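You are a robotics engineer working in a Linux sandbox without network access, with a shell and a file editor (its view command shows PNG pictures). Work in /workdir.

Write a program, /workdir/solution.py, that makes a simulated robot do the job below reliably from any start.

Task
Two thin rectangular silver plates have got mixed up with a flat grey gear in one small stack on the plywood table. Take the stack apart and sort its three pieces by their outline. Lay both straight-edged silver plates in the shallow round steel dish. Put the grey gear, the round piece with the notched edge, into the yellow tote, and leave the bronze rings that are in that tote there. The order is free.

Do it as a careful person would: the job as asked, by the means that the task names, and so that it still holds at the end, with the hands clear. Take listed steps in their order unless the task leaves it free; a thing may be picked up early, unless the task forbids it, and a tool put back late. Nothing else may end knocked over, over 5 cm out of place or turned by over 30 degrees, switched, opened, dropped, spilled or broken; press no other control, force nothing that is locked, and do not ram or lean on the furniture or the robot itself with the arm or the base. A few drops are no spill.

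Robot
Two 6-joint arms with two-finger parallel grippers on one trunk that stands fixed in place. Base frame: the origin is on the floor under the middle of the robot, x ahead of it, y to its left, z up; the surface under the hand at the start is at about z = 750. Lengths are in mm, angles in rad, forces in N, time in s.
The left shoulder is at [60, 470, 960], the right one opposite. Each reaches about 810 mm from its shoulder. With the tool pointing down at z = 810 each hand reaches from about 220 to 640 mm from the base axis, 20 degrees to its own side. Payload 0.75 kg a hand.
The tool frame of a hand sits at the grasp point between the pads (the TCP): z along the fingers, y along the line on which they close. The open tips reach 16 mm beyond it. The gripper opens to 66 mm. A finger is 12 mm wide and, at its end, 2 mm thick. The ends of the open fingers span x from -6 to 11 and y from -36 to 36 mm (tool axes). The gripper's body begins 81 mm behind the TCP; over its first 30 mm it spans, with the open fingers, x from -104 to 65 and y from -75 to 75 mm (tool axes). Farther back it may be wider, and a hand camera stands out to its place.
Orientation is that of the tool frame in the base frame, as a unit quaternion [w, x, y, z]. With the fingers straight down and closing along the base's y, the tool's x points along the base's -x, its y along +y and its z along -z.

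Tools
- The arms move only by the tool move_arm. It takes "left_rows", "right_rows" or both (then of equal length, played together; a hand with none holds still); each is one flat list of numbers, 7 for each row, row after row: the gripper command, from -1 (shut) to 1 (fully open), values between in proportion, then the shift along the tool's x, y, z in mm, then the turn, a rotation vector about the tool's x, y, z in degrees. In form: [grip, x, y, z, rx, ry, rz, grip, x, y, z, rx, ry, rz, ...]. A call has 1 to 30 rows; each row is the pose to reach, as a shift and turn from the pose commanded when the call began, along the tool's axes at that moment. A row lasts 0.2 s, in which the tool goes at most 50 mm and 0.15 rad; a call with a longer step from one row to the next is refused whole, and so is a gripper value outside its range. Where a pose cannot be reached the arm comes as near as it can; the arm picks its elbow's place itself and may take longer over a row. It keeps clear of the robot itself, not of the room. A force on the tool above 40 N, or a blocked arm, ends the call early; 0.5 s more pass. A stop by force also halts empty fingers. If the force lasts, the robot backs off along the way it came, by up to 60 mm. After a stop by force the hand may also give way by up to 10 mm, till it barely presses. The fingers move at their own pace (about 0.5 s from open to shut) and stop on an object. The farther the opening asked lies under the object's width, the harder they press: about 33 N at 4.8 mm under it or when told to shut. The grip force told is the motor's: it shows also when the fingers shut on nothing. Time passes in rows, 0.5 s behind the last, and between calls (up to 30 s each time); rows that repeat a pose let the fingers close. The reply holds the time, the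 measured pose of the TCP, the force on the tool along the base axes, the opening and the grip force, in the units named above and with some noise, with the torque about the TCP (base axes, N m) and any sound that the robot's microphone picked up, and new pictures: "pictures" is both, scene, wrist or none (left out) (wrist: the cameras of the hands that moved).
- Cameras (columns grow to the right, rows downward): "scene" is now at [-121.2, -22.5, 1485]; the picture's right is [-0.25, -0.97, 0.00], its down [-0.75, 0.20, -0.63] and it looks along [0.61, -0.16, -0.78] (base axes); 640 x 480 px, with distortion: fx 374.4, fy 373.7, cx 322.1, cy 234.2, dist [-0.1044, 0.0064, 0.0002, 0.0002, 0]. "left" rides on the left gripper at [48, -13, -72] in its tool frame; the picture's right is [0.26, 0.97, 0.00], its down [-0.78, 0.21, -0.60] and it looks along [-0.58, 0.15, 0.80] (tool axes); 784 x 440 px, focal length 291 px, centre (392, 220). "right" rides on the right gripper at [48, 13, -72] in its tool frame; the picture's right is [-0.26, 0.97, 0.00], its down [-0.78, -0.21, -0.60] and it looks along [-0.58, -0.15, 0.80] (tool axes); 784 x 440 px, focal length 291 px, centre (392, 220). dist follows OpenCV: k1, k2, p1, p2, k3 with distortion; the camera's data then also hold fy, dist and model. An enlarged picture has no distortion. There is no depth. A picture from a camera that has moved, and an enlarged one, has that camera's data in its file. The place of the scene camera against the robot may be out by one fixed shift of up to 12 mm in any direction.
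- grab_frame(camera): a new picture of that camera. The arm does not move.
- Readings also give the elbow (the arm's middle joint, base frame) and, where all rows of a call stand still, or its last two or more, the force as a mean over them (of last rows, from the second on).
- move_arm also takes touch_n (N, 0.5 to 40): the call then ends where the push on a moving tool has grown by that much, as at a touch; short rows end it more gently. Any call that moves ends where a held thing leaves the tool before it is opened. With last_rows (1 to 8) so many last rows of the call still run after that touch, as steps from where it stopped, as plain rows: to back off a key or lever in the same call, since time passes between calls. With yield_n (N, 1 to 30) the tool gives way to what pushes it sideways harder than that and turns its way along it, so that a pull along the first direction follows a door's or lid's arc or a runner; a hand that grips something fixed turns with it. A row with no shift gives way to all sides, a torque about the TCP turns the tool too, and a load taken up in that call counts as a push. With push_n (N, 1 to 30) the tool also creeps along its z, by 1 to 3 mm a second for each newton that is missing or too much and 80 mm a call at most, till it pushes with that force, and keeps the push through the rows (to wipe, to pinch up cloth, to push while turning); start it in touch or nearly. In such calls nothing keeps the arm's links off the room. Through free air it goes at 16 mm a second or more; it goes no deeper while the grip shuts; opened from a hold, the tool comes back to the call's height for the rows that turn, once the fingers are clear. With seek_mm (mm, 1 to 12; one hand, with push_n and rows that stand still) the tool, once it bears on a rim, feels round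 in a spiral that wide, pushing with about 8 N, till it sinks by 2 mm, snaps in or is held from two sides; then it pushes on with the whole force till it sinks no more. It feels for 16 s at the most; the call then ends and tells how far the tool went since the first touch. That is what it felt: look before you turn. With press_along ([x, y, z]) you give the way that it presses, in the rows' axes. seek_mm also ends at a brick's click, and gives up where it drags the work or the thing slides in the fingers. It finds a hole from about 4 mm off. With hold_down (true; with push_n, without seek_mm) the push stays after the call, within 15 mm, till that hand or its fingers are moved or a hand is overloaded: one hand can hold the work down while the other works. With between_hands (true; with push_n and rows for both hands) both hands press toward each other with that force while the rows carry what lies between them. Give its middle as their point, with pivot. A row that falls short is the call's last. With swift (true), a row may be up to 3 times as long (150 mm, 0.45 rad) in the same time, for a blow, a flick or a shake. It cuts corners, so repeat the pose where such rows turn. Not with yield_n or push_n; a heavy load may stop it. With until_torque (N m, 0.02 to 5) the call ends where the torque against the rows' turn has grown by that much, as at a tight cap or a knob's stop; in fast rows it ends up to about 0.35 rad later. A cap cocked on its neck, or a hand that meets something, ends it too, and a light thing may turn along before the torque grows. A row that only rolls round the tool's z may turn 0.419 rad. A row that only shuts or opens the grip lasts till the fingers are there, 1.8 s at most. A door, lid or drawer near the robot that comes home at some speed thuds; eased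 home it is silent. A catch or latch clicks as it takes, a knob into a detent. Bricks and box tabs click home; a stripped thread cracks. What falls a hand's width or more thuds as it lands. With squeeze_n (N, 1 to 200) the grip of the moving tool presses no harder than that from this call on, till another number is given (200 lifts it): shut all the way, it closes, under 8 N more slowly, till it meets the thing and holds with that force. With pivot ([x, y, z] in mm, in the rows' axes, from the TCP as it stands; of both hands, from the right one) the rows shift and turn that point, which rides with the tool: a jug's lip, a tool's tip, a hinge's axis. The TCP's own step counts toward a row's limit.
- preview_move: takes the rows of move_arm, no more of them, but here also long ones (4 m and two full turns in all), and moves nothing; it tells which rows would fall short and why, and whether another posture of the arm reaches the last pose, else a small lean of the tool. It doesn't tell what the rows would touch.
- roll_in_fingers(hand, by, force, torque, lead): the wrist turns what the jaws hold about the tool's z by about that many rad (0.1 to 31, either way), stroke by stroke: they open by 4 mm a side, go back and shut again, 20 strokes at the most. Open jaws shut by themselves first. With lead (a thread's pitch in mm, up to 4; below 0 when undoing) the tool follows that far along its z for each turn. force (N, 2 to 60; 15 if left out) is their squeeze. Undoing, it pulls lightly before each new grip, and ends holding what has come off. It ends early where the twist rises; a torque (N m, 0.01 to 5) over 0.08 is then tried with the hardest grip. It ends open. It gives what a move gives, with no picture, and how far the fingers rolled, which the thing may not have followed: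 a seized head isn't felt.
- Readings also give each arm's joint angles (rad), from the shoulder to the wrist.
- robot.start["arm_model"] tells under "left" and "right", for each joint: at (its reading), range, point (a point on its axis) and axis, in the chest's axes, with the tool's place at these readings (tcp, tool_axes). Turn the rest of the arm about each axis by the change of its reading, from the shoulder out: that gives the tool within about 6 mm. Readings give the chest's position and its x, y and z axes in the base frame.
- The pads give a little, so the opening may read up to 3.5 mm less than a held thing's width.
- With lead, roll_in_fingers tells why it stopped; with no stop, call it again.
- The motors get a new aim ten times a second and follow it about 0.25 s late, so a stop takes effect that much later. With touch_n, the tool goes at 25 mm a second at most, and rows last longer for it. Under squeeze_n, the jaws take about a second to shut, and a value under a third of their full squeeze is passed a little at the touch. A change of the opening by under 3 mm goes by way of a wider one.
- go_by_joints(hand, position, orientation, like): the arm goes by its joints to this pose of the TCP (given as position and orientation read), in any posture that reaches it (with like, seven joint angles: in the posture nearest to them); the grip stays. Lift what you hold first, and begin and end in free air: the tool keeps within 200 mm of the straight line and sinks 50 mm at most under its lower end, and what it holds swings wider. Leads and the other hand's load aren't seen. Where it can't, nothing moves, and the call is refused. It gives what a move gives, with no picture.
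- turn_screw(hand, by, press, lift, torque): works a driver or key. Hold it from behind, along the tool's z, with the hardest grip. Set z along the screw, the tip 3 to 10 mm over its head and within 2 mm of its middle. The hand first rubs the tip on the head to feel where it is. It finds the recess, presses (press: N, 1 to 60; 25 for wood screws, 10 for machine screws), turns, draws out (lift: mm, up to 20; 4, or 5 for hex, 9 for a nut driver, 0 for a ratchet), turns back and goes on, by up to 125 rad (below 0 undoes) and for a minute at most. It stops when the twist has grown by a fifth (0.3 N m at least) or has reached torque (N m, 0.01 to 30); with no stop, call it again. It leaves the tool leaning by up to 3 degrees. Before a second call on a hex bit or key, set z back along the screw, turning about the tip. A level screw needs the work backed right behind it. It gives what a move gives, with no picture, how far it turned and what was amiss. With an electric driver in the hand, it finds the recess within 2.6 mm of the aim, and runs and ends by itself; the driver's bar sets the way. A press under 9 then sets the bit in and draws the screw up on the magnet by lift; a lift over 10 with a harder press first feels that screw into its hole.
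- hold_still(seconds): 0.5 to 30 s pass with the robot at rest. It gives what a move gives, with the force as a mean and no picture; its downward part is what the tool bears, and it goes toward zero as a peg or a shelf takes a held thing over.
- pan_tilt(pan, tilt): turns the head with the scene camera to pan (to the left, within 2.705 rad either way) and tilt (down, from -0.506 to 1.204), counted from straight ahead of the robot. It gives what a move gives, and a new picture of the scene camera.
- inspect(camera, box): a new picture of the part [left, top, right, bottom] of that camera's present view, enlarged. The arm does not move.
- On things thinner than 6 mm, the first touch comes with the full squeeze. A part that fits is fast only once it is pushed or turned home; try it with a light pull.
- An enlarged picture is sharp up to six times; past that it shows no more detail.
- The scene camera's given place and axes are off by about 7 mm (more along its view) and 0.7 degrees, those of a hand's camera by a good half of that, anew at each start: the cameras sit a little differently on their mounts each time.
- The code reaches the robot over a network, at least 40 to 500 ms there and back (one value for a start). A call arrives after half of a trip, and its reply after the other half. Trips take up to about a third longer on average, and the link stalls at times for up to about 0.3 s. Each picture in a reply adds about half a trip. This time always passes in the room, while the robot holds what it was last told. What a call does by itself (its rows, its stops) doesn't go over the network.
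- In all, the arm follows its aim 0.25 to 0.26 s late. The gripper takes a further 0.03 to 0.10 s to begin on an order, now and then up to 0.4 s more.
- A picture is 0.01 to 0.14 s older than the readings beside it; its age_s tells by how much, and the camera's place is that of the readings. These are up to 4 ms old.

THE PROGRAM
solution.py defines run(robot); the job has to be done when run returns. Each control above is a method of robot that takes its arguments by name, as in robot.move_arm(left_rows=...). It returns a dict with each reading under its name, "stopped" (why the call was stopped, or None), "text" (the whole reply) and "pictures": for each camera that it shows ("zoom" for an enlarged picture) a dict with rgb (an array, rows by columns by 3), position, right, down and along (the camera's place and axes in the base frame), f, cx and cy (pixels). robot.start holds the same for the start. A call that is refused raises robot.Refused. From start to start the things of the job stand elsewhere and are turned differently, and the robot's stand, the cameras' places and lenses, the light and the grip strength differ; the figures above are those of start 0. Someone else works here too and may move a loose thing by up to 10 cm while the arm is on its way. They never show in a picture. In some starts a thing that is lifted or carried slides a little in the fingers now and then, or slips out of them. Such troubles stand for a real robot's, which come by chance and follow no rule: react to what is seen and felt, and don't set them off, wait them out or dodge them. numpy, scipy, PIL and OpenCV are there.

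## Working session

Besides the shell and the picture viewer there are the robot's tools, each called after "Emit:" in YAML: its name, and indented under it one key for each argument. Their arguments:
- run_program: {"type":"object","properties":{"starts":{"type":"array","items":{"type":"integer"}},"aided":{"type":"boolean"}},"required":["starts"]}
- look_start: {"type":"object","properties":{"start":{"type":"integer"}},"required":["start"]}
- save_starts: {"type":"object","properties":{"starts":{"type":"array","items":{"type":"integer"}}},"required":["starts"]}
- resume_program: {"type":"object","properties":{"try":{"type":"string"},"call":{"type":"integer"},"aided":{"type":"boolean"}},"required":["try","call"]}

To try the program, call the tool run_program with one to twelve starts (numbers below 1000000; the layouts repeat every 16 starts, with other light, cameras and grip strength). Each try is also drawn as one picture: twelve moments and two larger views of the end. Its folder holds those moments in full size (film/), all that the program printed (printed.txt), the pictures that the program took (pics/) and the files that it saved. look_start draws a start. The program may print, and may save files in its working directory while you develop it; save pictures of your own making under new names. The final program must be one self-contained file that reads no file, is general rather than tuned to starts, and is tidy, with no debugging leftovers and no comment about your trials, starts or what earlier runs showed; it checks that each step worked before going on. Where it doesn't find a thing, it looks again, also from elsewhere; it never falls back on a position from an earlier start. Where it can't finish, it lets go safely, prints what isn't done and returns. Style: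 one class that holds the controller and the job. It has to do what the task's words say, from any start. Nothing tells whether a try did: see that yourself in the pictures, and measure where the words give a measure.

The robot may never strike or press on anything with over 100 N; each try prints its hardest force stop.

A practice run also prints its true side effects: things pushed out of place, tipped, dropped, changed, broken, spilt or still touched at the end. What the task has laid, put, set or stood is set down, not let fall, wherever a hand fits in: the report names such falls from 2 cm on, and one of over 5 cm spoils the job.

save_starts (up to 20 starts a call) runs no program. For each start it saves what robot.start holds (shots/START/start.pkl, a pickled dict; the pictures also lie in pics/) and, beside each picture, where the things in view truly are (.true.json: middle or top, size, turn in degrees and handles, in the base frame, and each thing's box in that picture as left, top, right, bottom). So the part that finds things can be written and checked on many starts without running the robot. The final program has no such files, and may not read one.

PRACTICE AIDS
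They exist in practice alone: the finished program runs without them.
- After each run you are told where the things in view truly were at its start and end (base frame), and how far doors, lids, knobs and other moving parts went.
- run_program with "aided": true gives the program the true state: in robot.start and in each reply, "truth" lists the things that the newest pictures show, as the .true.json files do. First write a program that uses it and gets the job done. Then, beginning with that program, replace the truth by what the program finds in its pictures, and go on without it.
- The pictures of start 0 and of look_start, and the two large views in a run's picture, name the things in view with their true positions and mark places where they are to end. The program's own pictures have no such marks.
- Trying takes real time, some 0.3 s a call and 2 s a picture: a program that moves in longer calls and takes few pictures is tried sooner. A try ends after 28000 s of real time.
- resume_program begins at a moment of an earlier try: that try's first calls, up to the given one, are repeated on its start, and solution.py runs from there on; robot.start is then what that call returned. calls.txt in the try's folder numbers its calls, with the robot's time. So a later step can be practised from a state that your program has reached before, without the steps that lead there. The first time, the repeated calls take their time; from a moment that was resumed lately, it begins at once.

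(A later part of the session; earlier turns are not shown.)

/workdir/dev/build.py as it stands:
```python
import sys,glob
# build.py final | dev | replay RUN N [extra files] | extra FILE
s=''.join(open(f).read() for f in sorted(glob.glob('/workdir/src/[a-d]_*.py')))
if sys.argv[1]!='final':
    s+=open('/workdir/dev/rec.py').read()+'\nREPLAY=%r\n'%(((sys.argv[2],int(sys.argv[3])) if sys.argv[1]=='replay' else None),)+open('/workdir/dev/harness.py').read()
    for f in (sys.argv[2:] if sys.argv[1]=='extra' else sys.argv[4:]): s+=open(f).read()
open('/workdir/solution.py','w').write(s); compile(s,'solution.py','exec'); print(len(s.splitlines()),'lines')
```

```bash
cd /workdir && for f in runs/033_start*; do echo "== $f"; grep -a "SHIFTED\|HOOK\|Trying\| search \|slide_clear\|put_on" $f/trace.txt | sed 's/  */ /g' | cut -c1-80; done
```

```text
== runs/033_start152
SHIFTED gear [220.7 58. 762. ]
Trying again: the gear slipped out of the fingers
== runs/033_start157
HOOK the arm fell short of a pose
SHIFTED gear [224.9 -67.3 762. ]
 177.8 #104 search [[gear]] -> None 
== runs/033_start161
SHIFTED gear [221.4 54.4 762. ]
Trying again: the plate is not where it was
== runs/033_start163
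Trying again: the gear slipped out of the fingers
SHIFTED plate [215.6 74.4 755. ]
 264.0 #139 search [[plate]] -> None 
Trying again: the plate slipped out of the fingers
Trying again: the plate slipped out of the fingers
== runs/033_start164
SHIFTED gear [217.7 29.8 762. ]
Trying again: the plate slipped out of the fingers
== runs/033_start169
SHIFTED gear [218.3 74.2 762. ]
Trying again: the plate is not where it was
 221.9 #124 search [[gear]] -> None 
```

```bash
cd /workdir && ls runs | tail -8 && rm -rf src_033 && cp -r src src_033 && diff -r src_026 src | grep '^[<>]' | cut -c1-150; python3 dev/build.py extra dev/chaos2.py; ls runs | grep '^026'
```

```text
032_start169
032_start171
033_start152
033_start157
033_start161
033_start163
033_start164
033_start169
> DECK_EDGE = 190.0
< ROUNDS = 20
< TRIES = 4
> ROUNDS = 24
> TRIES = 5
> def near_deck(point):
>     return point[0] < DECK_EDGE + 65
> 
> 
> 
> 
> def mirroring(piece, eyes):
>     """The cost of looking at a piece from each of these places; the gear is unclear where it mirrors the deck."""
>     return np.clip(0.8 * (eyes[:, 0] - piece.top[0]), 0, 40) * (piece.kind == "gear" and near_deck(piece.top))
<             self.arm.command = None
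<             if not self.held:
<                 self.aim_jaws(self.opening() + 6)
<             raise RuntimeError(trouble)
>             self.break_off(trouble)
> 
>     def break_off(self, trouble):
>         """Ends the present step after a call that left the commanded pose unknown."""
>         self.arm.command = None
>         if not self.held:
>             self.aim_jaws(self.opening() + 6)
>         raise RuntimeError(trouble)
>             if "out of reach" in self.state["text"]:
>                 self.break_off("the arm fell short of a pose")
<         flat = [piece for piece in pieces if piece.up[2] > np.cos(0.13)]
>         tip, _ = self.pose()
>         flat = [piece for piece in pieces if min(piece.up[2], (piece.up @ self.tilt(tip))[2]) > np.cos(0.125)]
<             tip, _ = self.pose()
>         """Shifts the map; the deck is part of the robot and stays."""
<             item.top = item.top + shift
>             item.top = item.top + shift * (item.kind != "deck")
<         """Pieces near middle as the hand camera measures them; one that has fallen may rest on a rim."""
>         """Pieces near middle as the hand camera measures them.
> 
>         One that has fallen may rest on a rim, and one in the deck's shadow is as dark as the fingers.
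>         """
>         view["hidden"] &= not near_deck(middle)
<         self.things, self.origin = [thing("deck", [-10, 0, TABLE + SHAPES["deck"][3]]), *containers], np.zeros(3)
>         deck = thing("deck", [DECK_EDGE - SHAPES["deck"][0], 0, TABLE + SHAPES["deck"][3]])
>         self.things, self.origin = [deck, *containers], np.zeros(3)
>         likely += [(np.array([DECK_EDGE + 25, y, TABLE]), 0.0) for y in range(-160, 161, 80)]
>         eyes = tips + axes @ (arm.eye - 3 * TIP)
<                 + screening(self.known(*HOLLOWS), tips + axes @ (arm.eye - 3 * TIP), piece.top))
>                 + screening(self.known(*HOLLOWS), eyes, piece.top) + mirroring(piece, eyes))
<         """The uppermost piece at the guess, as the hand camera measures it; a first look also aligns the map."""
>         """The uppermost piece at the guess, as the hand camera measures it; a first look also aligns the map.
> 
>         A partly hidden piece may have given the scene camera several overlapping guesses; the nearest one counts.
>         """
>         guesses = [other for other in self.known(guess.kind) if first and outside(guess, other.top) < 0] or [guess]
<             return piece.top - (at_height(self.head, guess.top, piece.top[2]) if first else guess.top)
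>             places = [at_height(self.head, other.top, piece.top[2]) if first else other.top for other in guesses]
>             return piece.top - min(places, key=lambda place: apart(place, piece.top))
<             nearer = apart(piece.top, guess.top) - 15
>             nearer = min(apart(piece.top, other.top) for other in guesses) - 15
<         self.forget([guess])
>         self.forget(guesses)
<         self.move(self.pose()[0] + SLIDE * way - 4 * UP, axes, 4, learn=False)
>         self.move(self.pose()[0] + SLIDE * way - 9 * UP, axes, 4, learn=False)
>         self.failures = [failure for failure in self.failures if apart(failure[0] + self.origin, piece.top) > 45]
1487 lines
026_start0
026_start11
026_start13
026_start15
026_start3
026_start4
026_start5
026_start9
```

Emit:
run_program:
  starts: [0,11,13,3,5,9]
  aided: true

```text
start 0: the program ran to its end; ended at 389 s after 224 calls; force stops 0; side effects: none; picture: runs/034_start0/film.png
truly, at the start (base frame, mm): lot plate middle [290.0, -50.0, 769.0], turned 0.0 degrees; steel parts dish middle [430.0, 30.0, 771.0], turned 0.0 degrees; spur gear middle [290.0, -50.0, 761.0], turned 0.0 degrees; odd parts tote middle [498.0, -182.0, 775.0], turned -147.0 degrees; lot plate middle [290.0, -50.0, 752.0], turned 0.0 degrees; bronze bush middle [468.0, -201.0, 760.0], turned -152.0 degrees; bronze bush middle [438.0, -156.0, 760.0], turned -160.0 degrees; bronze bush middle [503.0, -245.0, 760.0], turned -162.0 degrees; bronze bush middle [490.0, -117.0, 760.0], turned -127.0 degrees; bronze bush middle [527.0, -163.0, 760.0], turned -170.0 degrees; bronze bush middle [555.0, -213.0, 760.0], turned -123.0 degrees; coil bobbin middle [550.0, 180.0, 768.0], turned 0.0 degrees
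truly, at the end (base frame, mm): lot plate middle [449.0, 19.0, 769.0], turned -119.0 degrees; steel parts dish middle [432.0, 30.0, 771.0], turned 1.0 degrees; spur gear middle [517.0, -198.0, 760.0], turned 113.0 degrees; odd parts tote middle [498.0, -182.0, 775.0], turned -147.0 degrees; lot plate middle [412.0, 33.0, 766.0], turned 80.0 degrees; bronze bush middle [503.0, -245.0, 760.0], turned -162.0 degrees; bronze bush middle [468.0, -201.0, 760.0], turned -152.0 degrees; bronze bush middle [438.0, -155.0, 760.0], turned -160.0 degrees
Done: all three pieces are sorted.

start 11: the program ran to its end; ended at 516 s after 302 calls; force stops 0; side effects: none; picture: runs/034_start11/film.png
truly, at the start (base frame, mm): lot plate middle [290.0, 0.0, 769.0], turned 0.0 degrees; steel parts dish middle [393.0, 171.0, 771.0], turned 58.0 degrees; spur gear middle [290.0, 0.0, 761.0], turned 0.0 degrees; odd parts tote middle [402.0, -192.0, 775.0], turned 98.0 degrees; lot plate middle [290.0, 0.0, 752.0], turned 0.0 degrees; bronze bush middle [344.0, -169.0, 760.0], turned 83.0 degrees; bronze bush middle [398.0, -157.0, 760.0], turned 92.0 degrees; bronze bush middle [349.0, -230.0, 760.0], turned 121.0 degrees; bronze bush middle [452.0, -150.0, 760.0], turned 84.0 degrees; bronze bush middle [407.0, -226.0, 760.0], turned 75.0 degrees; bronze bush middle [463.0, -213.0, 760.0], turned 118.0 degrees; coil bobbin middle [550.0, 230.0, 768.0], turned 0.0 degrees
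truly, at the end (base frame, mm): lot plate middle [401.0, 190.0, 766.0], turned -28.0 degrees; steel parts dish middle [392.0, 171.0, 771.0], turned 57.0 degrees; spur gear middle [429.0, -186.0, 760.0], turned 26.0 degrees; odd parts tote middle [402.0, -192.0, 775.0], turned 98.0 degrees; lot plate middle [379.0, 147.0, 766.0], turned -26.0 degrees; bronze bush middle [349.0, -230.0, 760.0], turned 121.0 degrees; bronze bush middle [407.0, -226.0, 760.0], turned 75.0 degrees; bronze bush middle [344.0, -169.0, 760.0], turned 83.0 degrees; bronze bush middle [463.0, -213.0, 760.0], turned 118.0 degrees; bronze bush middle [398.0, -157.0, 760.0], turned 92.0 degrees
Done: all three pieces are sorted.

start 13: the program ran to its end; ended at 378 s after 219 calls; force stops 0; side effects: none; picture: runs/034_start13/film.png
truly, at the start (base frame, mm): lot plate middle [290.0, -50.0, 769.0], turned 0.0 degrees; steel parts dish middle [371.0, 108.0, 771.0], turned 90.0 degrees; spur gear middle [290.0, -50.0, 761.0], turned 0.0 degrees; odd parts tote middle [519.0, -139.0, 775.0], turned 110.0 degrees; lot plate middle [290.0, -50.0, 752.0], turned 0.0 degrees; coil bobbin middle [550.0, 180.0, 768.0], turned 0.0 degrees; bronze bush middle [457.0, -129.0, 760.0], turned 95.0 degrees; bronze bush middle [507.0, -106.0, 760.0], turned 104.0 degrees; bronze bush middle [559.0, -87.0, 760.0], turned 97.0 degrees; bronze bush middle [476.0, -187.0, 760.0], turned 134.0 degrees; bronze bush middle [531.0, -172.0, 760.0], turned 87.0 degrees; bronze bush middle [584.0, -147.0, 760.0], turned 130.0 degrees
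truly, at the end (base frame, mm): lot plate middle [376.0, 130.0, 766.0], turned -13.0 degrees; steel parts dish middle [371.0, 108.0, 771.0], turned 91.0 degrees; spur gear middle [496.0, -148.0, 760.0], turned 21.0 degrees; odd parts tote middle [520.0, -139.0, 775.0], turned 110.0 degrees; lot plate middle [363.0, 79.0, 766.0], turned -10.0 degrees; bronze bush middle [476.0, -188.0, 760.0], turned 134.0 degrees
Done: all three pieces are sorted.

start 3: the program ran to its end; ended at 463 s after 230 calls; force stops 0; side effects: none; picture: runs/034_start3/film.png
truly, at the start (base frame, mm): lot plate middle [290.0, 50.0, 769.0], turned 0.0 degrees; steel parts dish middle [353.0, 234.0, 771.0], turned -40.0 degrees; spur gear middle [290.0, 50.0, 761.0], turned 0.0 degrees; odd parts tote middle [560.0, -20.0, 775.0], turned 144.0 degrees; lot plate middle [290.0, 50.0, 752.0], turned 0.0 degrees; coil bobbin middle [550.0, 280.0, 768.0], turned 0.0 degrees; bronze bush middle [503.0, -47.0, 760.0], turned 129.0 degrees; bronze bush middle [563.0, 45.0, 760.0], turned 131.0 degrees; bronze bush middle [531.0, 1.0, 760.0], turned 139.0 degrees; bronze bush middle [551.0, -84.0, 760.0], turned 168.0 degrees; bronze bush middle [618.0, 10.0, 760.0], turned 164.0 degrees; bronze bush middle [588.0, -40.0, 760.0], turned 121.0 degrees
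truly, at the end (base frame, mm): lot plate middle [342.0, 209.0, 766.0], turned -24.0 degrees; steel parts dish middle [353.0, 234.0, 771.0], turned -40.0 degrees; spur gear middle [553.0, -31.0, 766.0], turned 79.0 degrees; odd parts tote middle [560.0, -20.0, 775.0], turned 144.0 degrees; lot plate middle [361.0, 251.0, 766.0], turned -24.0 degrees; coil bobbin middle [550.0, 280.0, 768.0], turned 0.0 degrees
Done: all three pieces are sorted.

start 5: the program ran to its end; ended at 511 s after 269 calls; force stops 0; side effects: none; picture: runs/034_start5/film.png
truly, at the start (base frame, mm): lot plate middle [290.0, 50.0, 769.0], turned 0.0 degrees; steel parts dish middle [460.0, 137.0, 771.0], turned -105.0 degrees; spur gear middle [290.0, 50.0, 761.0], turned 0.0 degrees; odd parts tote middle [566.0, -89.0, 775.0], turned -54.0 degrees; lot plate middle [290.0, 50.0, 752.0], turned 0.0 degrees; bronze bush middle [502.0, -100.0, 760.0], turned -34.0 degrees; bronze bush middle [542.0, -150.0, 760.0], turned -67.0 degrees; bronze bush middle [545.0, -61.0, 760.0], turned -77.0 degrees; bronze bush middle [587.0, -118.0, 760.0], turned -60.0 degrees; coil bobbin middle [550.0, 280.0, 768.0], turned 0.0 degrees; bronze bush middle [594.0, -31.0, 760.0], turned -30.0 degrees; bronze bush middle [628.0, -81.0, 760.0], turned -69.0 degrees
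truly, at the end (base frame, mm): lot plate middle [437.0, 142.0, 766.0], turned -108.0 degrees; steel parts dish middle [459.0, 135.0, 771.0], turned -102.0 degrees; spur gear middle [545.0, -106.0, 760.0], turned 47.0 degrees; odd parts tote middle [566.0, -88.0, 775.0], turned -54.0 degrees; lot plate middle [483.0, 129.0, 766.0], turned -111.0 degrees; coil bobbin middle [550.0, 280.0, 768.0], turned 0.0 degrees
Done: all three pieces are sorted.

start 9: the program ran to its end; ended at 403 s after 235 calls; force stops 0; side effects: none; picture: runs/034_start9/film.png
truly, at the start (base frame, mm): lot plate middle [290.0, 100.0, 769.0], turned 0.0 degrees; steel parts dish middle [574.0, 156.0, 771.0], turned -133.0 degrees; spur gear middle [290.0, 100.0, 761.0], turned 0.0 degrees; odd parts tote middle [446.0, -87.0, 775.0], turned 78.0 degrees; lot plate middle [290.0, 100.0, 752.0], turned 0.0 degrees; bronze bush middle [384.0, -105.0, 760.0], turned 102.0 degrees; bronze bush middle [399.0, -46.0, 760.0], turned 63.0 degrees; bronze bush middle [439.0, -121.0, 760.0], turned 55.0 degrees; bronze bush middle [454.0, -52.0, 760.0], turned 72.0 degrees; coil bobbin middle [550.0, 330.0, 768.0], turned 0.0 degrees; bronze bush middle [497.0, -128.0, 760.0], turned 98.0 degrees; bronze bush middle [507.0, -64.0, 760.0], turned 65.0 degrees
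truly, at the end (base frame, mm): lot plate middle [511.0, 86.0, 766.0], turned -62.0 degrees; steel parts dish middle [536.0, 94.0, 771.0], turned -131.0 degrees; spur gear middle [467.0, -90.0, 760.0], turned 99.0 degrees; odd parts tote middle [444.0, -86.0, 775.0], turned 78.0 degrees; lot plate middle [553.0, 103.0, 766.0], turned -65.0 degrees; coil bobbin middle [550.0, 330.0, 768.0], turned 0.0 degrees
Done: all three pieces are sorted.
```

```bash
cd /workdir && for f in runs/034_start*; do echo "== $f"; grep -a "Trying\| search \|slide_clear\|put_on" $f/trace.txt | grep -av "slipped" | sed 's/  */ /g' | cut -c1-80; done; python3 dev/build.py final; awk 'length>120' solution.py | wc -l
```

```text
== runs/034_start0
== runs/034_start11
 222.2 #134 slide_clear [<plate [335.4 85.2 757.8] y137 t0 s0.82>] -> None 
Trying again: a finger came down on something at the plate
Trying again: a finger came down on something at the plate
Trying again: a finger came down on something at the plate
 367.1 #209 slide_clear [<plate [305.9 50. 756. ] y142 t5 s0.95>] -> None 
 454.3 #263 slide_clear [<plate [339.7 76.5 753. ] y151 t0 s1.00>] -> None 
== runs/034_start13
 308.2 #179 slide_clear [<plate [325.2 10.1 752.7] y154 t0 s1.00>] -> None 
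== runs/034_start3
 90.4 #46 slide_clear [<plate [321.4 131.3 753.5] y168 t0 s1.00>] -> None 
 182.9 #92 slide_clear [<plate [297.2 141.7 753. ] y153 t0 s1.00>] -> None 
== runs/034_start5
 281.2 #149 slide_clear [<plate [387.5 74.1 762. ] y118 t0 s0.93>] -> None 
 314.3 #165 slide_clear [<plate [375.7 75.6 756.7] y115 t0 s1.00>] -> None 
 430.5 #225 slide_clear [<plate [359.4 77. 752.2] y121 t0 s1.00>] -> None 
== runs/034_start9
Trying again: a finger came down on something at the plate
 163.4 #94 slide_clear [<plate [440. 120.3 754.4] y69 t0 s1.00>] -> None 
1356 lines
0
```

```bash
cd /workdir && python3 dev/build.py final && cp solution.py solution_final_v2.py && awk 'length>120' solution.py | wc -l && grep -c "open(\|truth\|trace\|imwrite\|pickle\|harness\|BACKS" solution.py; tail -4 solution.py
```

```text
1356 lines
0
0


def run(robot):
    Sorter(robot).sort()
```

Emit:
run_program:
  starts: [172,173,174,175,176,177,178,179,180,181,182,183]

```text
start 172: the program ran to its end; ended at 285 s after 139 calls; force stops 0; side effects: none; picture: runs/035_start172/film.png
truly, at the start (base frame, mm): lot plate middle [340.0, 50.0, 769.0], turned 0.0 degrees; steel parts dish middle [516.0, 142.0, 771.0], turned 82.0 degrees; spur gear middle [340.0, 50.0, 761.0], turned 0.0 degrees; odd parts tote middle [452.0, -123.0, 775.0], turned -17.0 degrees; lot plate middle [340.0, 50.0, 752.0], turned 0.0 degrees; bronze bush middle [407.0, -170.0, 760.0], turned 3.0 degrees; bronze bush middle [419.0, -113.0, 760.0], turned -40.0 degrees; bronze bush middle [439.0, -59.0, 760.0], turned 7.0 degrees; bronze bush middle [470.0, -186.0, 760.0], turned -30.0 degrees; bronze bush middle [486.0, -133.0, 760.0], turned -23.0 degrees; bronze bush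 middle [497.0, -79.0, 760.0], turned -32.0 degrees; coil bobbin middle [600.0, 280.0, 768.0], turned 0.0 degrees
truly, at the end (base frame, mm): lot plate middle [521.0, 163.0, 766.0], turned -15.0 degrees; steel parts dish middle [516.0, 142.0, 771.0], turned 81.0 degrees; spur gear middle [464.0, -93.0, 766.0], turned -17.0 degrees; odd parts tote middle [452.0, -123.0, 775.0], turned -17.0 degrees; lot plate middle [510.0, 118.0, 766.0], turned -14.0 degrees; bronze bush middle [407.0, -170.0, 760.0], turned 3.0 degrees; bronze bush middle [470.0, -186.0, 760.0], turned -30.0 degrees
Trying again: the plate is not where it was
Trying again: the plate slipped out of the fingers
Done: all three pieces are sorted.

start 173: the program ran to its end; ended at 203 s after 106 calls; force stops 0; side effects: none; picture: runs/035_start173/film.png
truly, at the start (base frame, mm): lot plate middle [290.0, -50.0, 769.0], turned 0.0 degrees; steel parts dish middle [371.0, 108.0, 771.0], turned 90.0 degrees; spur gear middle [290.0, -50.0, 761.0], turned 0.0 degrees; odd parts tote middle [519.0, -139.0, 775.0], turned 110.0 degrees; lot plate middle [290.0, -50.0, 752.0], turned 0.0 degrees; bronze bush middle [457.0, -129.0, 760.0], turned 95.0 degrees; bronze bush middle [476.0, -187.0, 760.0], turned 134.0 degrees; bronze bush middle [507.0, -106.0, 760.0], turned 104.0 degrees; bronze bush middle [531.0, -172.0, 760.0], turned 87.0 degrees; coil bobbin middle [550.0, 180.0, 768.0], turned 0.0 degrees; bronze bush middle [559.0, -87.0, 760.0], turned 97.0 degrees; bronze bush middle [584.0, -147.0, 760.0], turned 130.0 degrees
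truly, at the end (base frame, mm): lot plate middle [363.0, 82.0, 766.0], turned -13.0 degrees; steel parts dish middle [371.0, 108.0, 771.0], turned 90.0 degrees; spur gear middle [492.0, -150.0, 760.0], turned 27.0 degrees; odd parts tote middle [519.0, -139.0, 775.0], turned 110.0 degrees; lot plate middle [380.0, 128.0, 766.0], turned -16.0 degrees; bronze bush middle [476.0, -187.0, 760.0], turned 134.0 degrees
Done: all three pieces are sorted.

start 174: the program ran to its end; ended at 254 s after 131 calls; force stops 0; side effects: none; picture: runs/035_start174/film.png
truly, at the start (base frame, mm): lot plate middle [290.0, 0.0, 769.0], turned 0.0 degrees; steel parts dish middle [357.0, 205.0, 771.0], turned -4.0 degrees; spur gear middle [290.0, 0.0, 761.0], turned 0.0 degrees; odd parts tote middle [453.0, -145.0, 775.0], turned -110.0 degrees; lot plate middle [290.0, 0.0, 752.0], turned 0.0 degrees; bronze bush middle [389.0, -159.0, 760.0], turned -123.0 degrees; bronze bush middle [409.0, -98.0, 760.0], turned -90.0 degrees; bronze bush middle [441.0, -178.0, 760.0], turned -116.0 degrees; bronze bush middle [465.0, -112.0, 760.0], turned -133.0 degrees; bronze bush middle [494.0, -193.0, 760.0], turned -125.0 degrees; coil bobbin middle [550.0, 230.0, 768.0], turned 0.0 degrees; bronze bush middle [517.0, -136.0, 760.0], turned -87.0 degrees
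truly, at the end (base frame, mm): lot plate middle [351.0, 185.0, 766.0], turned -14.0 degrees; steel parts dish middle [358.0, 206.0, 771.0], turned -5.0 degrees; spur gear middle [479.0, -152.0, 760.0], turned -42.0 degrees; odd parts tote middle [453.0, -145.0, 775.0], turned -110.0 degrees; lot plate middle [367.0, 225.0, 766.0], turned -20.0 degrees; bronze bush middle [389.0, -159.0, 760.0], turned -123.0 degrees; bronze bush middle [441.0, -178.0, 760.0], turned -116.0 degrees
Trying again: the gear slipped out of the fingers
Done: all three pieces are sorted.

start 175: the program ran to its end; ended at 290 s after 147 calls; force stops 0; side effects: none; picture: runs/035_start175/film.png
truly, at the start (base frame, mm): lot plate middle [340.0, 50.0, 769.0], turned 0.0 degrees; steel parts dish middle [474.0, 257.0, 771.0], turned -78.0 degrees; spur gear middle [340.0, 50.0, 761.0], turned 0.0 degrees; odd parts tote middle [589.0, -147.0, 775.0], turned -84.0 degrees; lot plate middle [340.0, 50.0, 752.0], turned 0.0 degrees; bronze bush middle [528.0, -124.0, 760.0], turned -64.0 degrees; coil bobbin middle [600.0, 280.0, 768.0], turned 0.0 degrees; bronze bush middle [538.0, -187.0, 760.0], turned -98.0 degrees; bronze bush middle [586.0, -112.0, 760.0], turned -107.0 degrees; bronze bush middle [592.0, -182.0, 760.0], turned -90.0 degrees
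truly, at the end (base frame, mm): lot plate middle [469.0, 233.0, 766.0], turned -14.0 degrees; steel parts dish middle [474.0, 257.0, 771.0], turned -78.0 degrees; spur gear middle [567.0, -146.0, 760.0], turned 8.0 degrees; odd parts tote middle [589.0, -147.0, 775.0], turned -85.0 degrees; lot plate middle [480.0, 277.0, 766.0], turned -14.0 degrees
Trying again: the plate slipped out of the fingers
Trying again: the plate slipped out of the fingers
Done: all three pieces are sorted.

start 176: the program ran to its end; ended at 199 s after 105 calls; force stops 0; side effects: none; picture: runs/035_start176/film.png
truly, at the start (base frame, mm): lot plate middle [290.0, -50.0, 769.0], turned 0.0 degrees; steel parts dish middle [430.0, 30.0, 771.0], turned 0.0 degrees; spur gear middle [290.0, -50.0, 761.0], turned 0.0 degrees; odd parts tote middle [498.0, -182.0, 775.0], turned -147.0 degrees; lot plate middle [290.0, -50.0, 752.0], turned 0.0 degrees; coil bobbin middle [550.0, 180.0, 768.0], turned 0.0 degrees; bronze bush middle [438.0, -156.0, 760.0], turned -160.0 degrees; bronze bush middle [468.0, -201.0, 760.0], turned -152.0 degrees; bronze bush middle [490.0, -117.0, 760.0], turned -127.0 degrees; bronze bush middle [503.0, -245.0, 760.0], turned -162.0 degrees; bronze bush middle [527.0, -163.0, 760.0], turned -170.0 degrees; bronze bush middle [555.0, -213.0, 760.0], turned -123.0 degrees
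truly, at the end (base frame, mm): lot plate middle [438.0, 53.0, 766.0], turned -19.0 degrees; steel parts dish middle [430.0, 30.0, 771.0], turned 0.0 degrees; spur gear middle [515.0, -203.0, 760.0], turned 27.0 degrees; odd parts tote middle [498.0, -182.0, 775.0], turned -147.0 degrees; lot plate middle [424.0, 9.0, 766.0], turned -18.0 degrees; bronze bush middle [503.0, -245.0, 760.0], turned -162.0 degrees; bronze bush middle [468.0, -201.0, 760.0], turned -152.0 degrees; bronze bush middle [438.0, -155.0, 760.0], turned -160.0 degrees
Done: all three pieces are sorted.

start 177: the program ran to its end; ended at 182 s after 110 calls; force stops 0; side effects: none; picture: runs/035_start177/film.png
truly, at the start (base frame, mm): lot plate middle [290.0, 50.0, 769.0], turned 0.0 degrees; steel parts dish middle [407.0, 230.0, 771.0], turned 22.0 degrees; spur gear middle [290.0, 50.0, 761.0], turned 0.0 degrees; odd parts tote middle [430.0, -169.0, 775.0], turned 13.0 degrees; lot plate middle [290.0, 50.0, 752.0], turned 0.0 degrees; bronze bush middle [388.0, -120.0, 760.0], turned 36.0 degrees; bronze bush middle [396.0, -177.0, 760.0], turned -10.0 degrees; bronze bush middle [448.0, -109.0, 760.0], turned -2.0 degrees; bronze bush middle [465.0, -161.0, 760.0], turned 7.0 degrees; bronze bush middle [414.0, -232.0, 760.0], turned 33.0 degrees; bronze bush middle [476.0, -215.0, 760.0], turned 0.0 degrees
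truly, at the end (base frame, mm): lot plate middle [401.0, 206.0, 766.0], turned -12.0 degrees; steel parts dish middle [407.0, 230.0, 771.0], turned 22.0 degrees; spur gear middle [429.0, -143.0, 760.0], turned 11.0 degrees; odd parts tote middle [431.0, -167.0, 775.0], turned 13.0 degrees; lot plate middle [411.0, 251.0, 766.0], turned -13.0 degrees; bronze bush middle [415.0, -230.0, 760.0], turned 33.0 degrees; bronze bush middle [396.0, -175.0, 760.0], turned -10.0 degrees; bronze bush middle [477.0, -213.0, 760.0], turned -1.0 degrees; coil bobbin middle [550.0, 280.0, 768.0], turned 0.0 degrees; bronze bush middle [388.0, -118.0, 760.0], turned 36.0 degrees
Done: all three pieces are sorted.

start 178: the program ran to its end; ended at 185 s after 109 calls; force stops 0; side effects: none; picture: runs/035_start178/film.png
truly, at the start (base frame, mm): lot plate middle [340.0, 50.0, 769.0], turned 0.0 degrees; steel parts dish middle [448.0, 232.0, 771.0], turned 58.0 degrees; spur gear middle [340.0, 50.0, 761.0], turned 0.0 degrees; odd parts tote middle [576.0, -73.0, 775.0], turned 114.0 degrees; lot plate middle [340.0, 50.0, 752.0], turned 0.0 degrees; bronze bush middle [513.0, -67.0, 760.0], turned 99.0 degrees; bronze bush middle [536.0, -124.0, 760.0], turned 137.0 degrees; bronze bush middle [562.0, -41.0, 760.0], turned 108.0 degrees; bronze bush middle [590.0, -105.0, 760.0], turned 91.0 degrees; coil bobbin middle [600.0, 280.0, 768.0], turned 0.0 degrees; bronze bush middle [612.0, -19.0, 760.0], turned 101.0 degrees; bronze bush middle [641.0, -76.0, 760.0], turned 134.0 degrees
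truly, at the end (base frame, mm): lot plate middle [444.0, 210.0, 766.0], turned -14.0 degrees; steel parts dish middle [448.0, 232.0, 771.0], turned 58.0 degrees; spur gear middle [553.0, -82.0, 760.0], turned 27.0 degrees; odd parts tote middle [576.0, -73.0, 775.0], turned 114.0 degrees; lot plate middle [455.0, 253.0, 766.0], turned -15.0 degrees
Done: all three pieces are sorted.

start 179: the program ran to its end; ended at 291 s after 165 calls; force stops 0; side effects: none; picture: runs/035_start179/film.png
truly, at the start (base frame, mm): lot plate middle [290.0, 50.0, 769.0], turned 0.0 degrees; steel parts dish middle [353.0, 234.0, 771.0], turned -40.0 degrees; spur gear middle [290.0, 50.0, 761.0], turned 0.0 degrees; odd parts tote middle [560.0, -20.0, 775.0], turned 144.0 degrees; lot plate middle [290.0, 50.0, 752.0], turned 0.0 degrees; bronze bush middle [503.0, -47.0, 760.0], turned 129.0 degrees; bronze bush middle [531.0, 1.0, 760.0], turned 139.0 degrees; bronze bush middle [551.0, -84.0, 760.0], turned 168.0 degrees; bronze bush middle [563.0, 45.0, 760.0], turned 131.0 degrees; bronze bush middle [588.0, -40.0, 760.0], turned 121.0 degrees; bronze bush middle [618.0, 10.0, 760.0], turned 164.0 degrees; coil bobbin middle [550.0, 280.0, 768.0], turned 0.0 degrees
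truly, at the end (base frame, mm): lot plate middle [357.0, 254.0, 766.0], turned -13.0 degrees; steel parts dish middle [353.0, 233.0, 771.0], turned -39.0 degrees; spur gear middle [557.0, -30.0, 766.0], turned 147.0 degrees; odd parts tote middle [560.0, -20.0, 775.0], turned 144.0 degrees; lot plate middle [351.0, 209.0, 766.0], turned -9.0 degrees; coil bobbin middle [550.0, 280.0, 768.0], turned 0.0 degrees
Trying again: the gear is not where it was
Done: all three pieces are sorted.

start 180: the program ran to its end; ended at 217 s after 107 calls; force stops 0; side effects: none; picture: runs/035_start180/film.png
truly, at the start (base frame, mm): lot plate middle [290.0, 50.0, 769.0], turned 0.0 degrees; steel parts dish middle [382.0, 265.0, 771.0], turned -169.0 degrees; spur gear middle [290.0, 50.0, 761.0], turned 0.0 degrees; odd parts tote middle [370.0, -117.0, 775.0], turned -163.0 degrees; lot plate middle [290.0, 50.0, 752.0], turned 0.0 degrees; bronze bush middle [320.0, -75.0, 760.0], turned -176.0 degrees; bronze bush middle [380.0, -53.0, 760.0], turned -143.0 degrees; bronze bush middle [336.0, -127.0, 760.0], turned -168.0 degrees; bronze bush middle [403.0, -107.0, 760.0], turned 175.0 degrees; bronze bush middle [357.0, -178.0, 760.0], turned -178.0 degrees; bronze bush middle [416.0, -162.0, 760.0], turned -139.0 degrees; coil bobbin middle [550.0, 280.0, 768.0], turned 0.0 degrees
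truly, at the end (base frame, mm): lot plate middle [375.0, 245.0, 766.0], turned -14.0 degrees; steel parts dish middle [382.0, 265.0, 771.0], turned -169.0 degrees; spur gear middle [359.0, -92.0, 760.0], turned 37.0 degrees; odd parts tote middle [371.0, -118.0, 775.0], turned -163.0 degrees; lot plate middle [390.0, 287.0, 766.0], turned -16.0 degrees; bronze bush middle [358.0, -179.0, 760.0], turned -178.0 degrees; bronze bush middle [337.0, -128.0, 760.0], turned -168.0 degrees; bronze bush middle [417.0, -163.0, 760.0], turned -139.0 degrees; coil bobbin middle [550.0, 280.0, 768.0], turned 0.0 degrees
Done: all three pieces are sorted.

start 181: the program ran to its end; ended at 221 s after 127 calls; force stops 0; side effects: none; picture: runs/035_start181/film.png
truly, at the start (base frame, mm): lot plate middle [290.0, 50.0, 769.0], turned 0.0 degrees; steel parts dish middle [460.0, 137.0, 771.0], turned -105.0 degrees; spur gear middle [290.0, 50.0, 761.0], turned 0.0 degrees; odd parts tote middle [566.0, -89.0, 775.0], turned -54.0 degrees; lot plate middle [290.0, 50.0, 752.0], turned 0.0 degrees; bronze bush middle [502.0, -100.0, 760.0], turned -34.0 degrees; bronze bush middle [545.0, -61.0, 760.0], turned -77.0 degrees; bronze bush middle [542.0, -150.0, 760.0], turned -67.0 degrees; bronze bush middle [587.0, -118.0, 760.0], turned -60.0 degrees; bronze bush middle [594.0, -31.0, 760.0], turned -30.0 degrees; bronze bush middle [628.0, -81.0, 760.0], turned -69.0 degrees; coil bobbin middle [550.0, 280.0, 768.0], turned 0.0 degrees
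truly, at the end (base frame, mm): lot plate middle [453.0, 113.0, 766.0], turned -15.0 degrees; steel parts dish middle [460.0, 137.0, 771.0], turned -104.0 degrees; spur gear middle [535.0, -101.0, 766.0], turned 49.0 degrees; odd parts tote middle [566.0, -89.0, 775.0], turned -54.0 degrees; lot plate middle [466.0, 158.0, 766.0], turned -16.0 degrees; coil bobbin middle [550.0, 280.0, 768.0], turned 0.0 degrees
Trying again: the plate is not where it was
Done: all three pieces are sorted.

start 182: the program ran to its end; ended at 300 s after 175 calls; force stops 0; side effects: spur part was dropped, not set down; spur gear was let fall 5 cm into its place; picture: runs/035_start182/film.png
truly, at the start (base frame, mm): lot plate middle [340.0, -50.0, 769.0], turned 0.0 degrees; steel parts dish middle [440.0, 95.0, 771.0], turned 123.0 degrees; spur gear middle [340.0, -50.0, 761.0], turned 0.0 degrees; odd parts tote middle [442.0, -244.0, 775.0], turned -163.0 degrees; lot plate middle [340.0, -50.0, 752.0], turned 0.0 degrees; bronze bush middle [392.0, -202.0, 760.0], turned -176.0 degrees; coil bobbin middle [600.0, 180.0, 768.0], turned 0.0 degrees; bronze bush middle [408.0, -254.0, 760.0], turned -169.0 degrees; bronze bush middle [453.0, -180.0, 760.0], turned -143.0 degrees; bronze bush middle [429.0, -305.0, 760.0], turned -178.0 degrees; bronze bush middle [475.0, -234.0, 760.0], turned 174.0 degrees; bronze bush middle [488.0, -290.0, 760.0], turned -139.0 degrees
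truly, at the end (base frame, mm): lot plate middle [454.0, 115.0, 766.0], turned -18.0 degrees; steel parts dish middle [440.0, 95.0, 771.0], turned 122.0 degrees; spur gear middle [440.0, -223.0, 760.0], turned 32.0 degrees; odd parts tote middle [444.0, -247.0, 775.0], turned -163.0 degrees; lot plate middle [434.0, 73.0, 766.0], turned -20.0 degrees; bronze bush middle [431.0, -308.0, 760.0], turned -178.0 degrees; bronze bush middle [410.0, -256.0, 760.0], turned -169.0 degrees; bronze bush middle [394.0, -204.0, 760.0], turned -176.0 degrees; bronze bush middle [490.0, -292.0, 760.0], turned -139.0 degrees; bronze bush middle [477.0, -236.0, 760.0], turned 174.0 degrees; bronze bush middle [460.0, -182.0, 760.0], turned -146.0 degrees
Trying again: the gear slipped out of the fingers
Trying again: the gear slipped out of the fingers
Done: all three pieces are sorted.

start 183: the program ran to its end; ended at 250 s after 145 calls; force stops 0; side effects: none; picture: runs/035_start183/film.png
truly, at the start (base frame, mm): lot plate middle [290.0, -50.0, 769.0], turned 0.0 degrees; steel parts dish middle [347.0, 113.0, 771.0], turned -150.0 degrees; spur gear middle [290.0, -50.0, 761.0], turned 0.0 degrees; odd parts tote middle [570.0, -205.0, 775.0], turned -29.0 degrees; lot plate middle [290.0, -50.0, 752.0], turned 0.0 degrees; bronze bush middle [517.0, -242.0, 760.0], turned -9.0 degrees; bronze bush middle [540.0, -188.0, 760.0], turned -52.0 degrees; bronze bush middle [574.0, -270.0, 760.0], turned -42.0 degrees; coil bobbin middle [550.0, 180.0, 768.0], turned 0.0 degrees; bronze bush middle [571.0, -140.0, 760.0], turned -5.0 degrees; bronze bush middle [601.0, -222.0, 760.0], turned -34.0 degrees; bronze bush middle [623.0, -171.0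, 760.0], turned -44.0 degrees
truly, at the end (base frame, mm): lot plate middle [353.0, 137.0, 766.0], turned -16.0 degrees; steel parts dish middle [347.0, 113.0, 771.0], turned -150.0 degrees; spur gear middle [559.0, -229.0, 760.0], turned -40.0 degrees; odd parts tote middle [570.0, -205.0, 775.0], turned -29.0 degrees; lot plate middle [343.0, 92.0, 766.0], turned -14.0 degrees; bronze bush middle [517.0, -242.0, 760.0], turned -9.0 degrees
Trying again: the gear slipped out of the fingers
Trying again: the gear is not where it was
Done: all three pieces are sorted.
```

View /workdir/runs/035_start182/film.png

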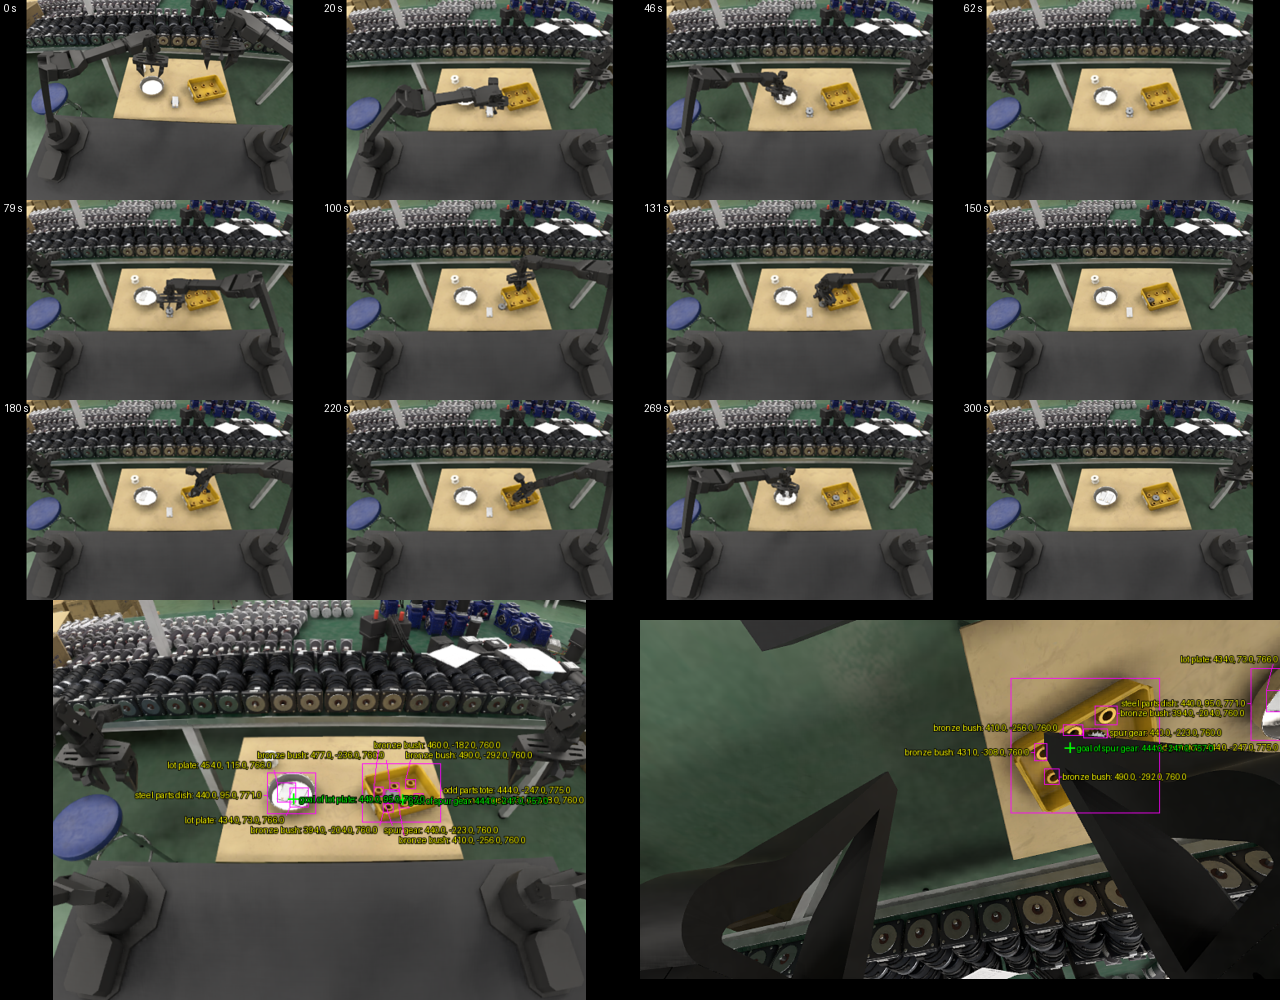

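```bash
cd /workdir && cmp solution.py solution_final_v2.py && echo same; sed -n '44,135p' runs/035_start182/calls.txt | awk '{printf "%s:%s:%s ", $1,$2,substr($4,1,4)}'; echo; ls runs/035_start182/pics | grep png | tr '\n' ' ' | sed 's/.png//g'
```

```text
same
44:66.5:insp 45:67.1:insp 46:72.5:move 47:72.6:insp 48:72.9:insp 49:76.5:move 50:76.6:insp 51:79.0:move 52:79.1:insp 53:81.7:move 54:83.7:move 55:86.8:move 56:86.9:insp 57:91.0:move 58:94.5:move 59:97.1:move 60:98.0:go_b 61:100.2:move 62:103.8:move 63:104.9:pan_ 64:105.1:insp 65:106.1:insp 66:106.8:insp 67:107.8:insp 68:108.4:insp 69:109.0:insp 70:114.5:move 71:114.6:insp 72:116.0:grab 73:119.5:move 74:119.6:insp 75:122.5:move 76:122.6:insp 77:125.8:move 78:127.8:move 79:130.9:move 80:131.0:insp 81:135.2:move 82:139.4:move 83:142.0:move 84:142.9:go_b 85:145.1:move 86:148.7:move 87:149.8:pan_ 88:150.0:insp 89:150.9:insp 90:151.5:insp 91:152.4:insp 92:152.9:insp 93:159.2:move 94:159.3:insp 95:161.1:grab 96:164.4:move 97:164.6:insp 98:167.7:move 99:167.8:insp 100:171.0:move 101:173.0:move 102:176.0:move 103:176.1:insp 104:180.1:move 105:183.4:move 106:183.5:insp 107:183.7:grab 108:189.0:move 109:189.1:insp 110:189.3:grab 111:195.4:move 112:195.6:insp 113:195.8:grab 114:201.5:move 115:201.6:insp 116:201.9:grab 117:208.3:move 118:208.4:insp 119:208.6:grab 120:214.2:move 121:214.3:grab 122:219.0:move 123:220.0:move 124:221.0:move 125:222.0:move 126:223.0:move 127:224.1:move 128:226.3:move 129:228.5:move 130:231.8:move 131:233.0:move 132:233.1:insp 133:237.7:move 134:238.8:pan_ 135:238.9:insp 
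000_left 000_right 000_scene 006_scene 007_zoom 008_zoom 009_zoom 010_zoom 011_zoom 014_zoom 015_zoom 017_zoom 020_zoom 025_zoom 029_zoom 030_left 032_left 046_zoom 049_scene 050_zoom 051_zoom 052_zoom 053_zoom 054_zoom 057_zoom 058_zoom 060_zoom 063_zoom 068_zoom 077_scene 078_zoom 079_zoom 080_zoom 081_zoom 082_zoom 083_zoom 086_zoom 087_right 089_zoom 092_zoom 097_zoom 106_scene 107_zoom 108_zoom 109_zoom 110_zoom 111_zoom 114_zoom 115_right 117_zoom 120_zoom 124_zoom 128_zoom 129_right 131_zoom 132_right 135_zoom 136_right 138_zoom 139_right 142_zoom 143_right 145_right 158_zoom 160_scene 161_zoom 162_zoom 163_zoom 164_zoom 165_zoom 167_zoom 169_zoom 172_zoom 177_zoom 181_zoom 182_left 184_left 198_zoom 200_scene 201_zoom 202_zoom 203_zoom 204_zoom 
```

```bash
cd /workdir; ls; wc -l src/*; cat src/a_head.py
```

```text
dev
m0.png
m1.png
pics
runs
shots
solution.py
solution_final_v1.py
solution_final_v2.py
src
src_013
src_014b
src_016
src_017
src_026
src_033
start0
   46 src/a_head.py
  207 src/b_geom.py
  357 src/c_vis.py
  746 src/d_job.py
 1356 total
"""Sorts a stack of two plates and a gear: the plates into the steel dish, the gear into the yellow tote.

The scene camera tells what lies where. The hand camera then measures each piece and each container
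just before the fingers go down. Lengths are in mm, angles in rad.
"""
import itertools
from types import SimpleNamespace

import cv2
import numpy as np
from scipy import ndimage as ndi
from scipy.optimize import least_squares, minimize
from scipy.spatial.transform import Rotation

HANDS = ("left", "right")
JOINTS = [0, 1, 3, 4, 5, 6]
UP = np.array([0.0, 0.0, 1.0])
DOWN = np.diag([-1.0, 1.0, -1.0])
TIP = np.array([1.35, 0.0, 16.0])
OPEN = 66.0
HAND_LENGTH = 216.0
HOVER = 840.0
TABLE = 750.0
DECK_EDGE = 190.0
CORNERS = np.array([[1, 1, 0], [-1, 1, 0], [-1, -1, 0], [1, -1, 0]]) / 2
PLATE_FACE = np.array([68.0, 34.6, 0.0])
GEAR_RADII = np.array([20.3, 23.6])
GEAR_BORE = 4.9

# Each kind is a rounded rectangle: half sides of its core, radius round that, height.
SHAPES = {"plate": (35, 18, 0, 5), "gear": (0, 0, 24, 12), "ring": (0, 0, 14, 12), "dish": (0, 0, 75, 42),
          "tote": (70, 95, 6, 50), "other": (0, 0, 32, 45), "deck": (200, 600, 0, 80)}
# Containers: thickness of the wall at the rim, its inward slope, height of the floor.
HOLLOWS = {"dish": (3, 0.43, 13.5), "tote": (6, 0.06, 4)}
WALLS = ("dish", "tote", "deck", "other")
HOMES = {"plate": "dish", "gear": "tote"}
COUNTS = {"plate": 2, "gear": 1}
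WIDTHS = {"plate": (31.5, 38.0), "gear": (39.0, 49.5)}
GRIP_DEPTHS = {"plate": 9.5, "gear": 11.0}
IMPOSSIBLE = 100.0
FAIR = {"plate": 0.55, "gear": 0.35}
SURE = {"plate": 0.68, "gear": 0.45}
SPANS = {"dish": 58, "tote": 88}
SLIDE = 42.0
ROUNDS = 24
TRIES = 5
```

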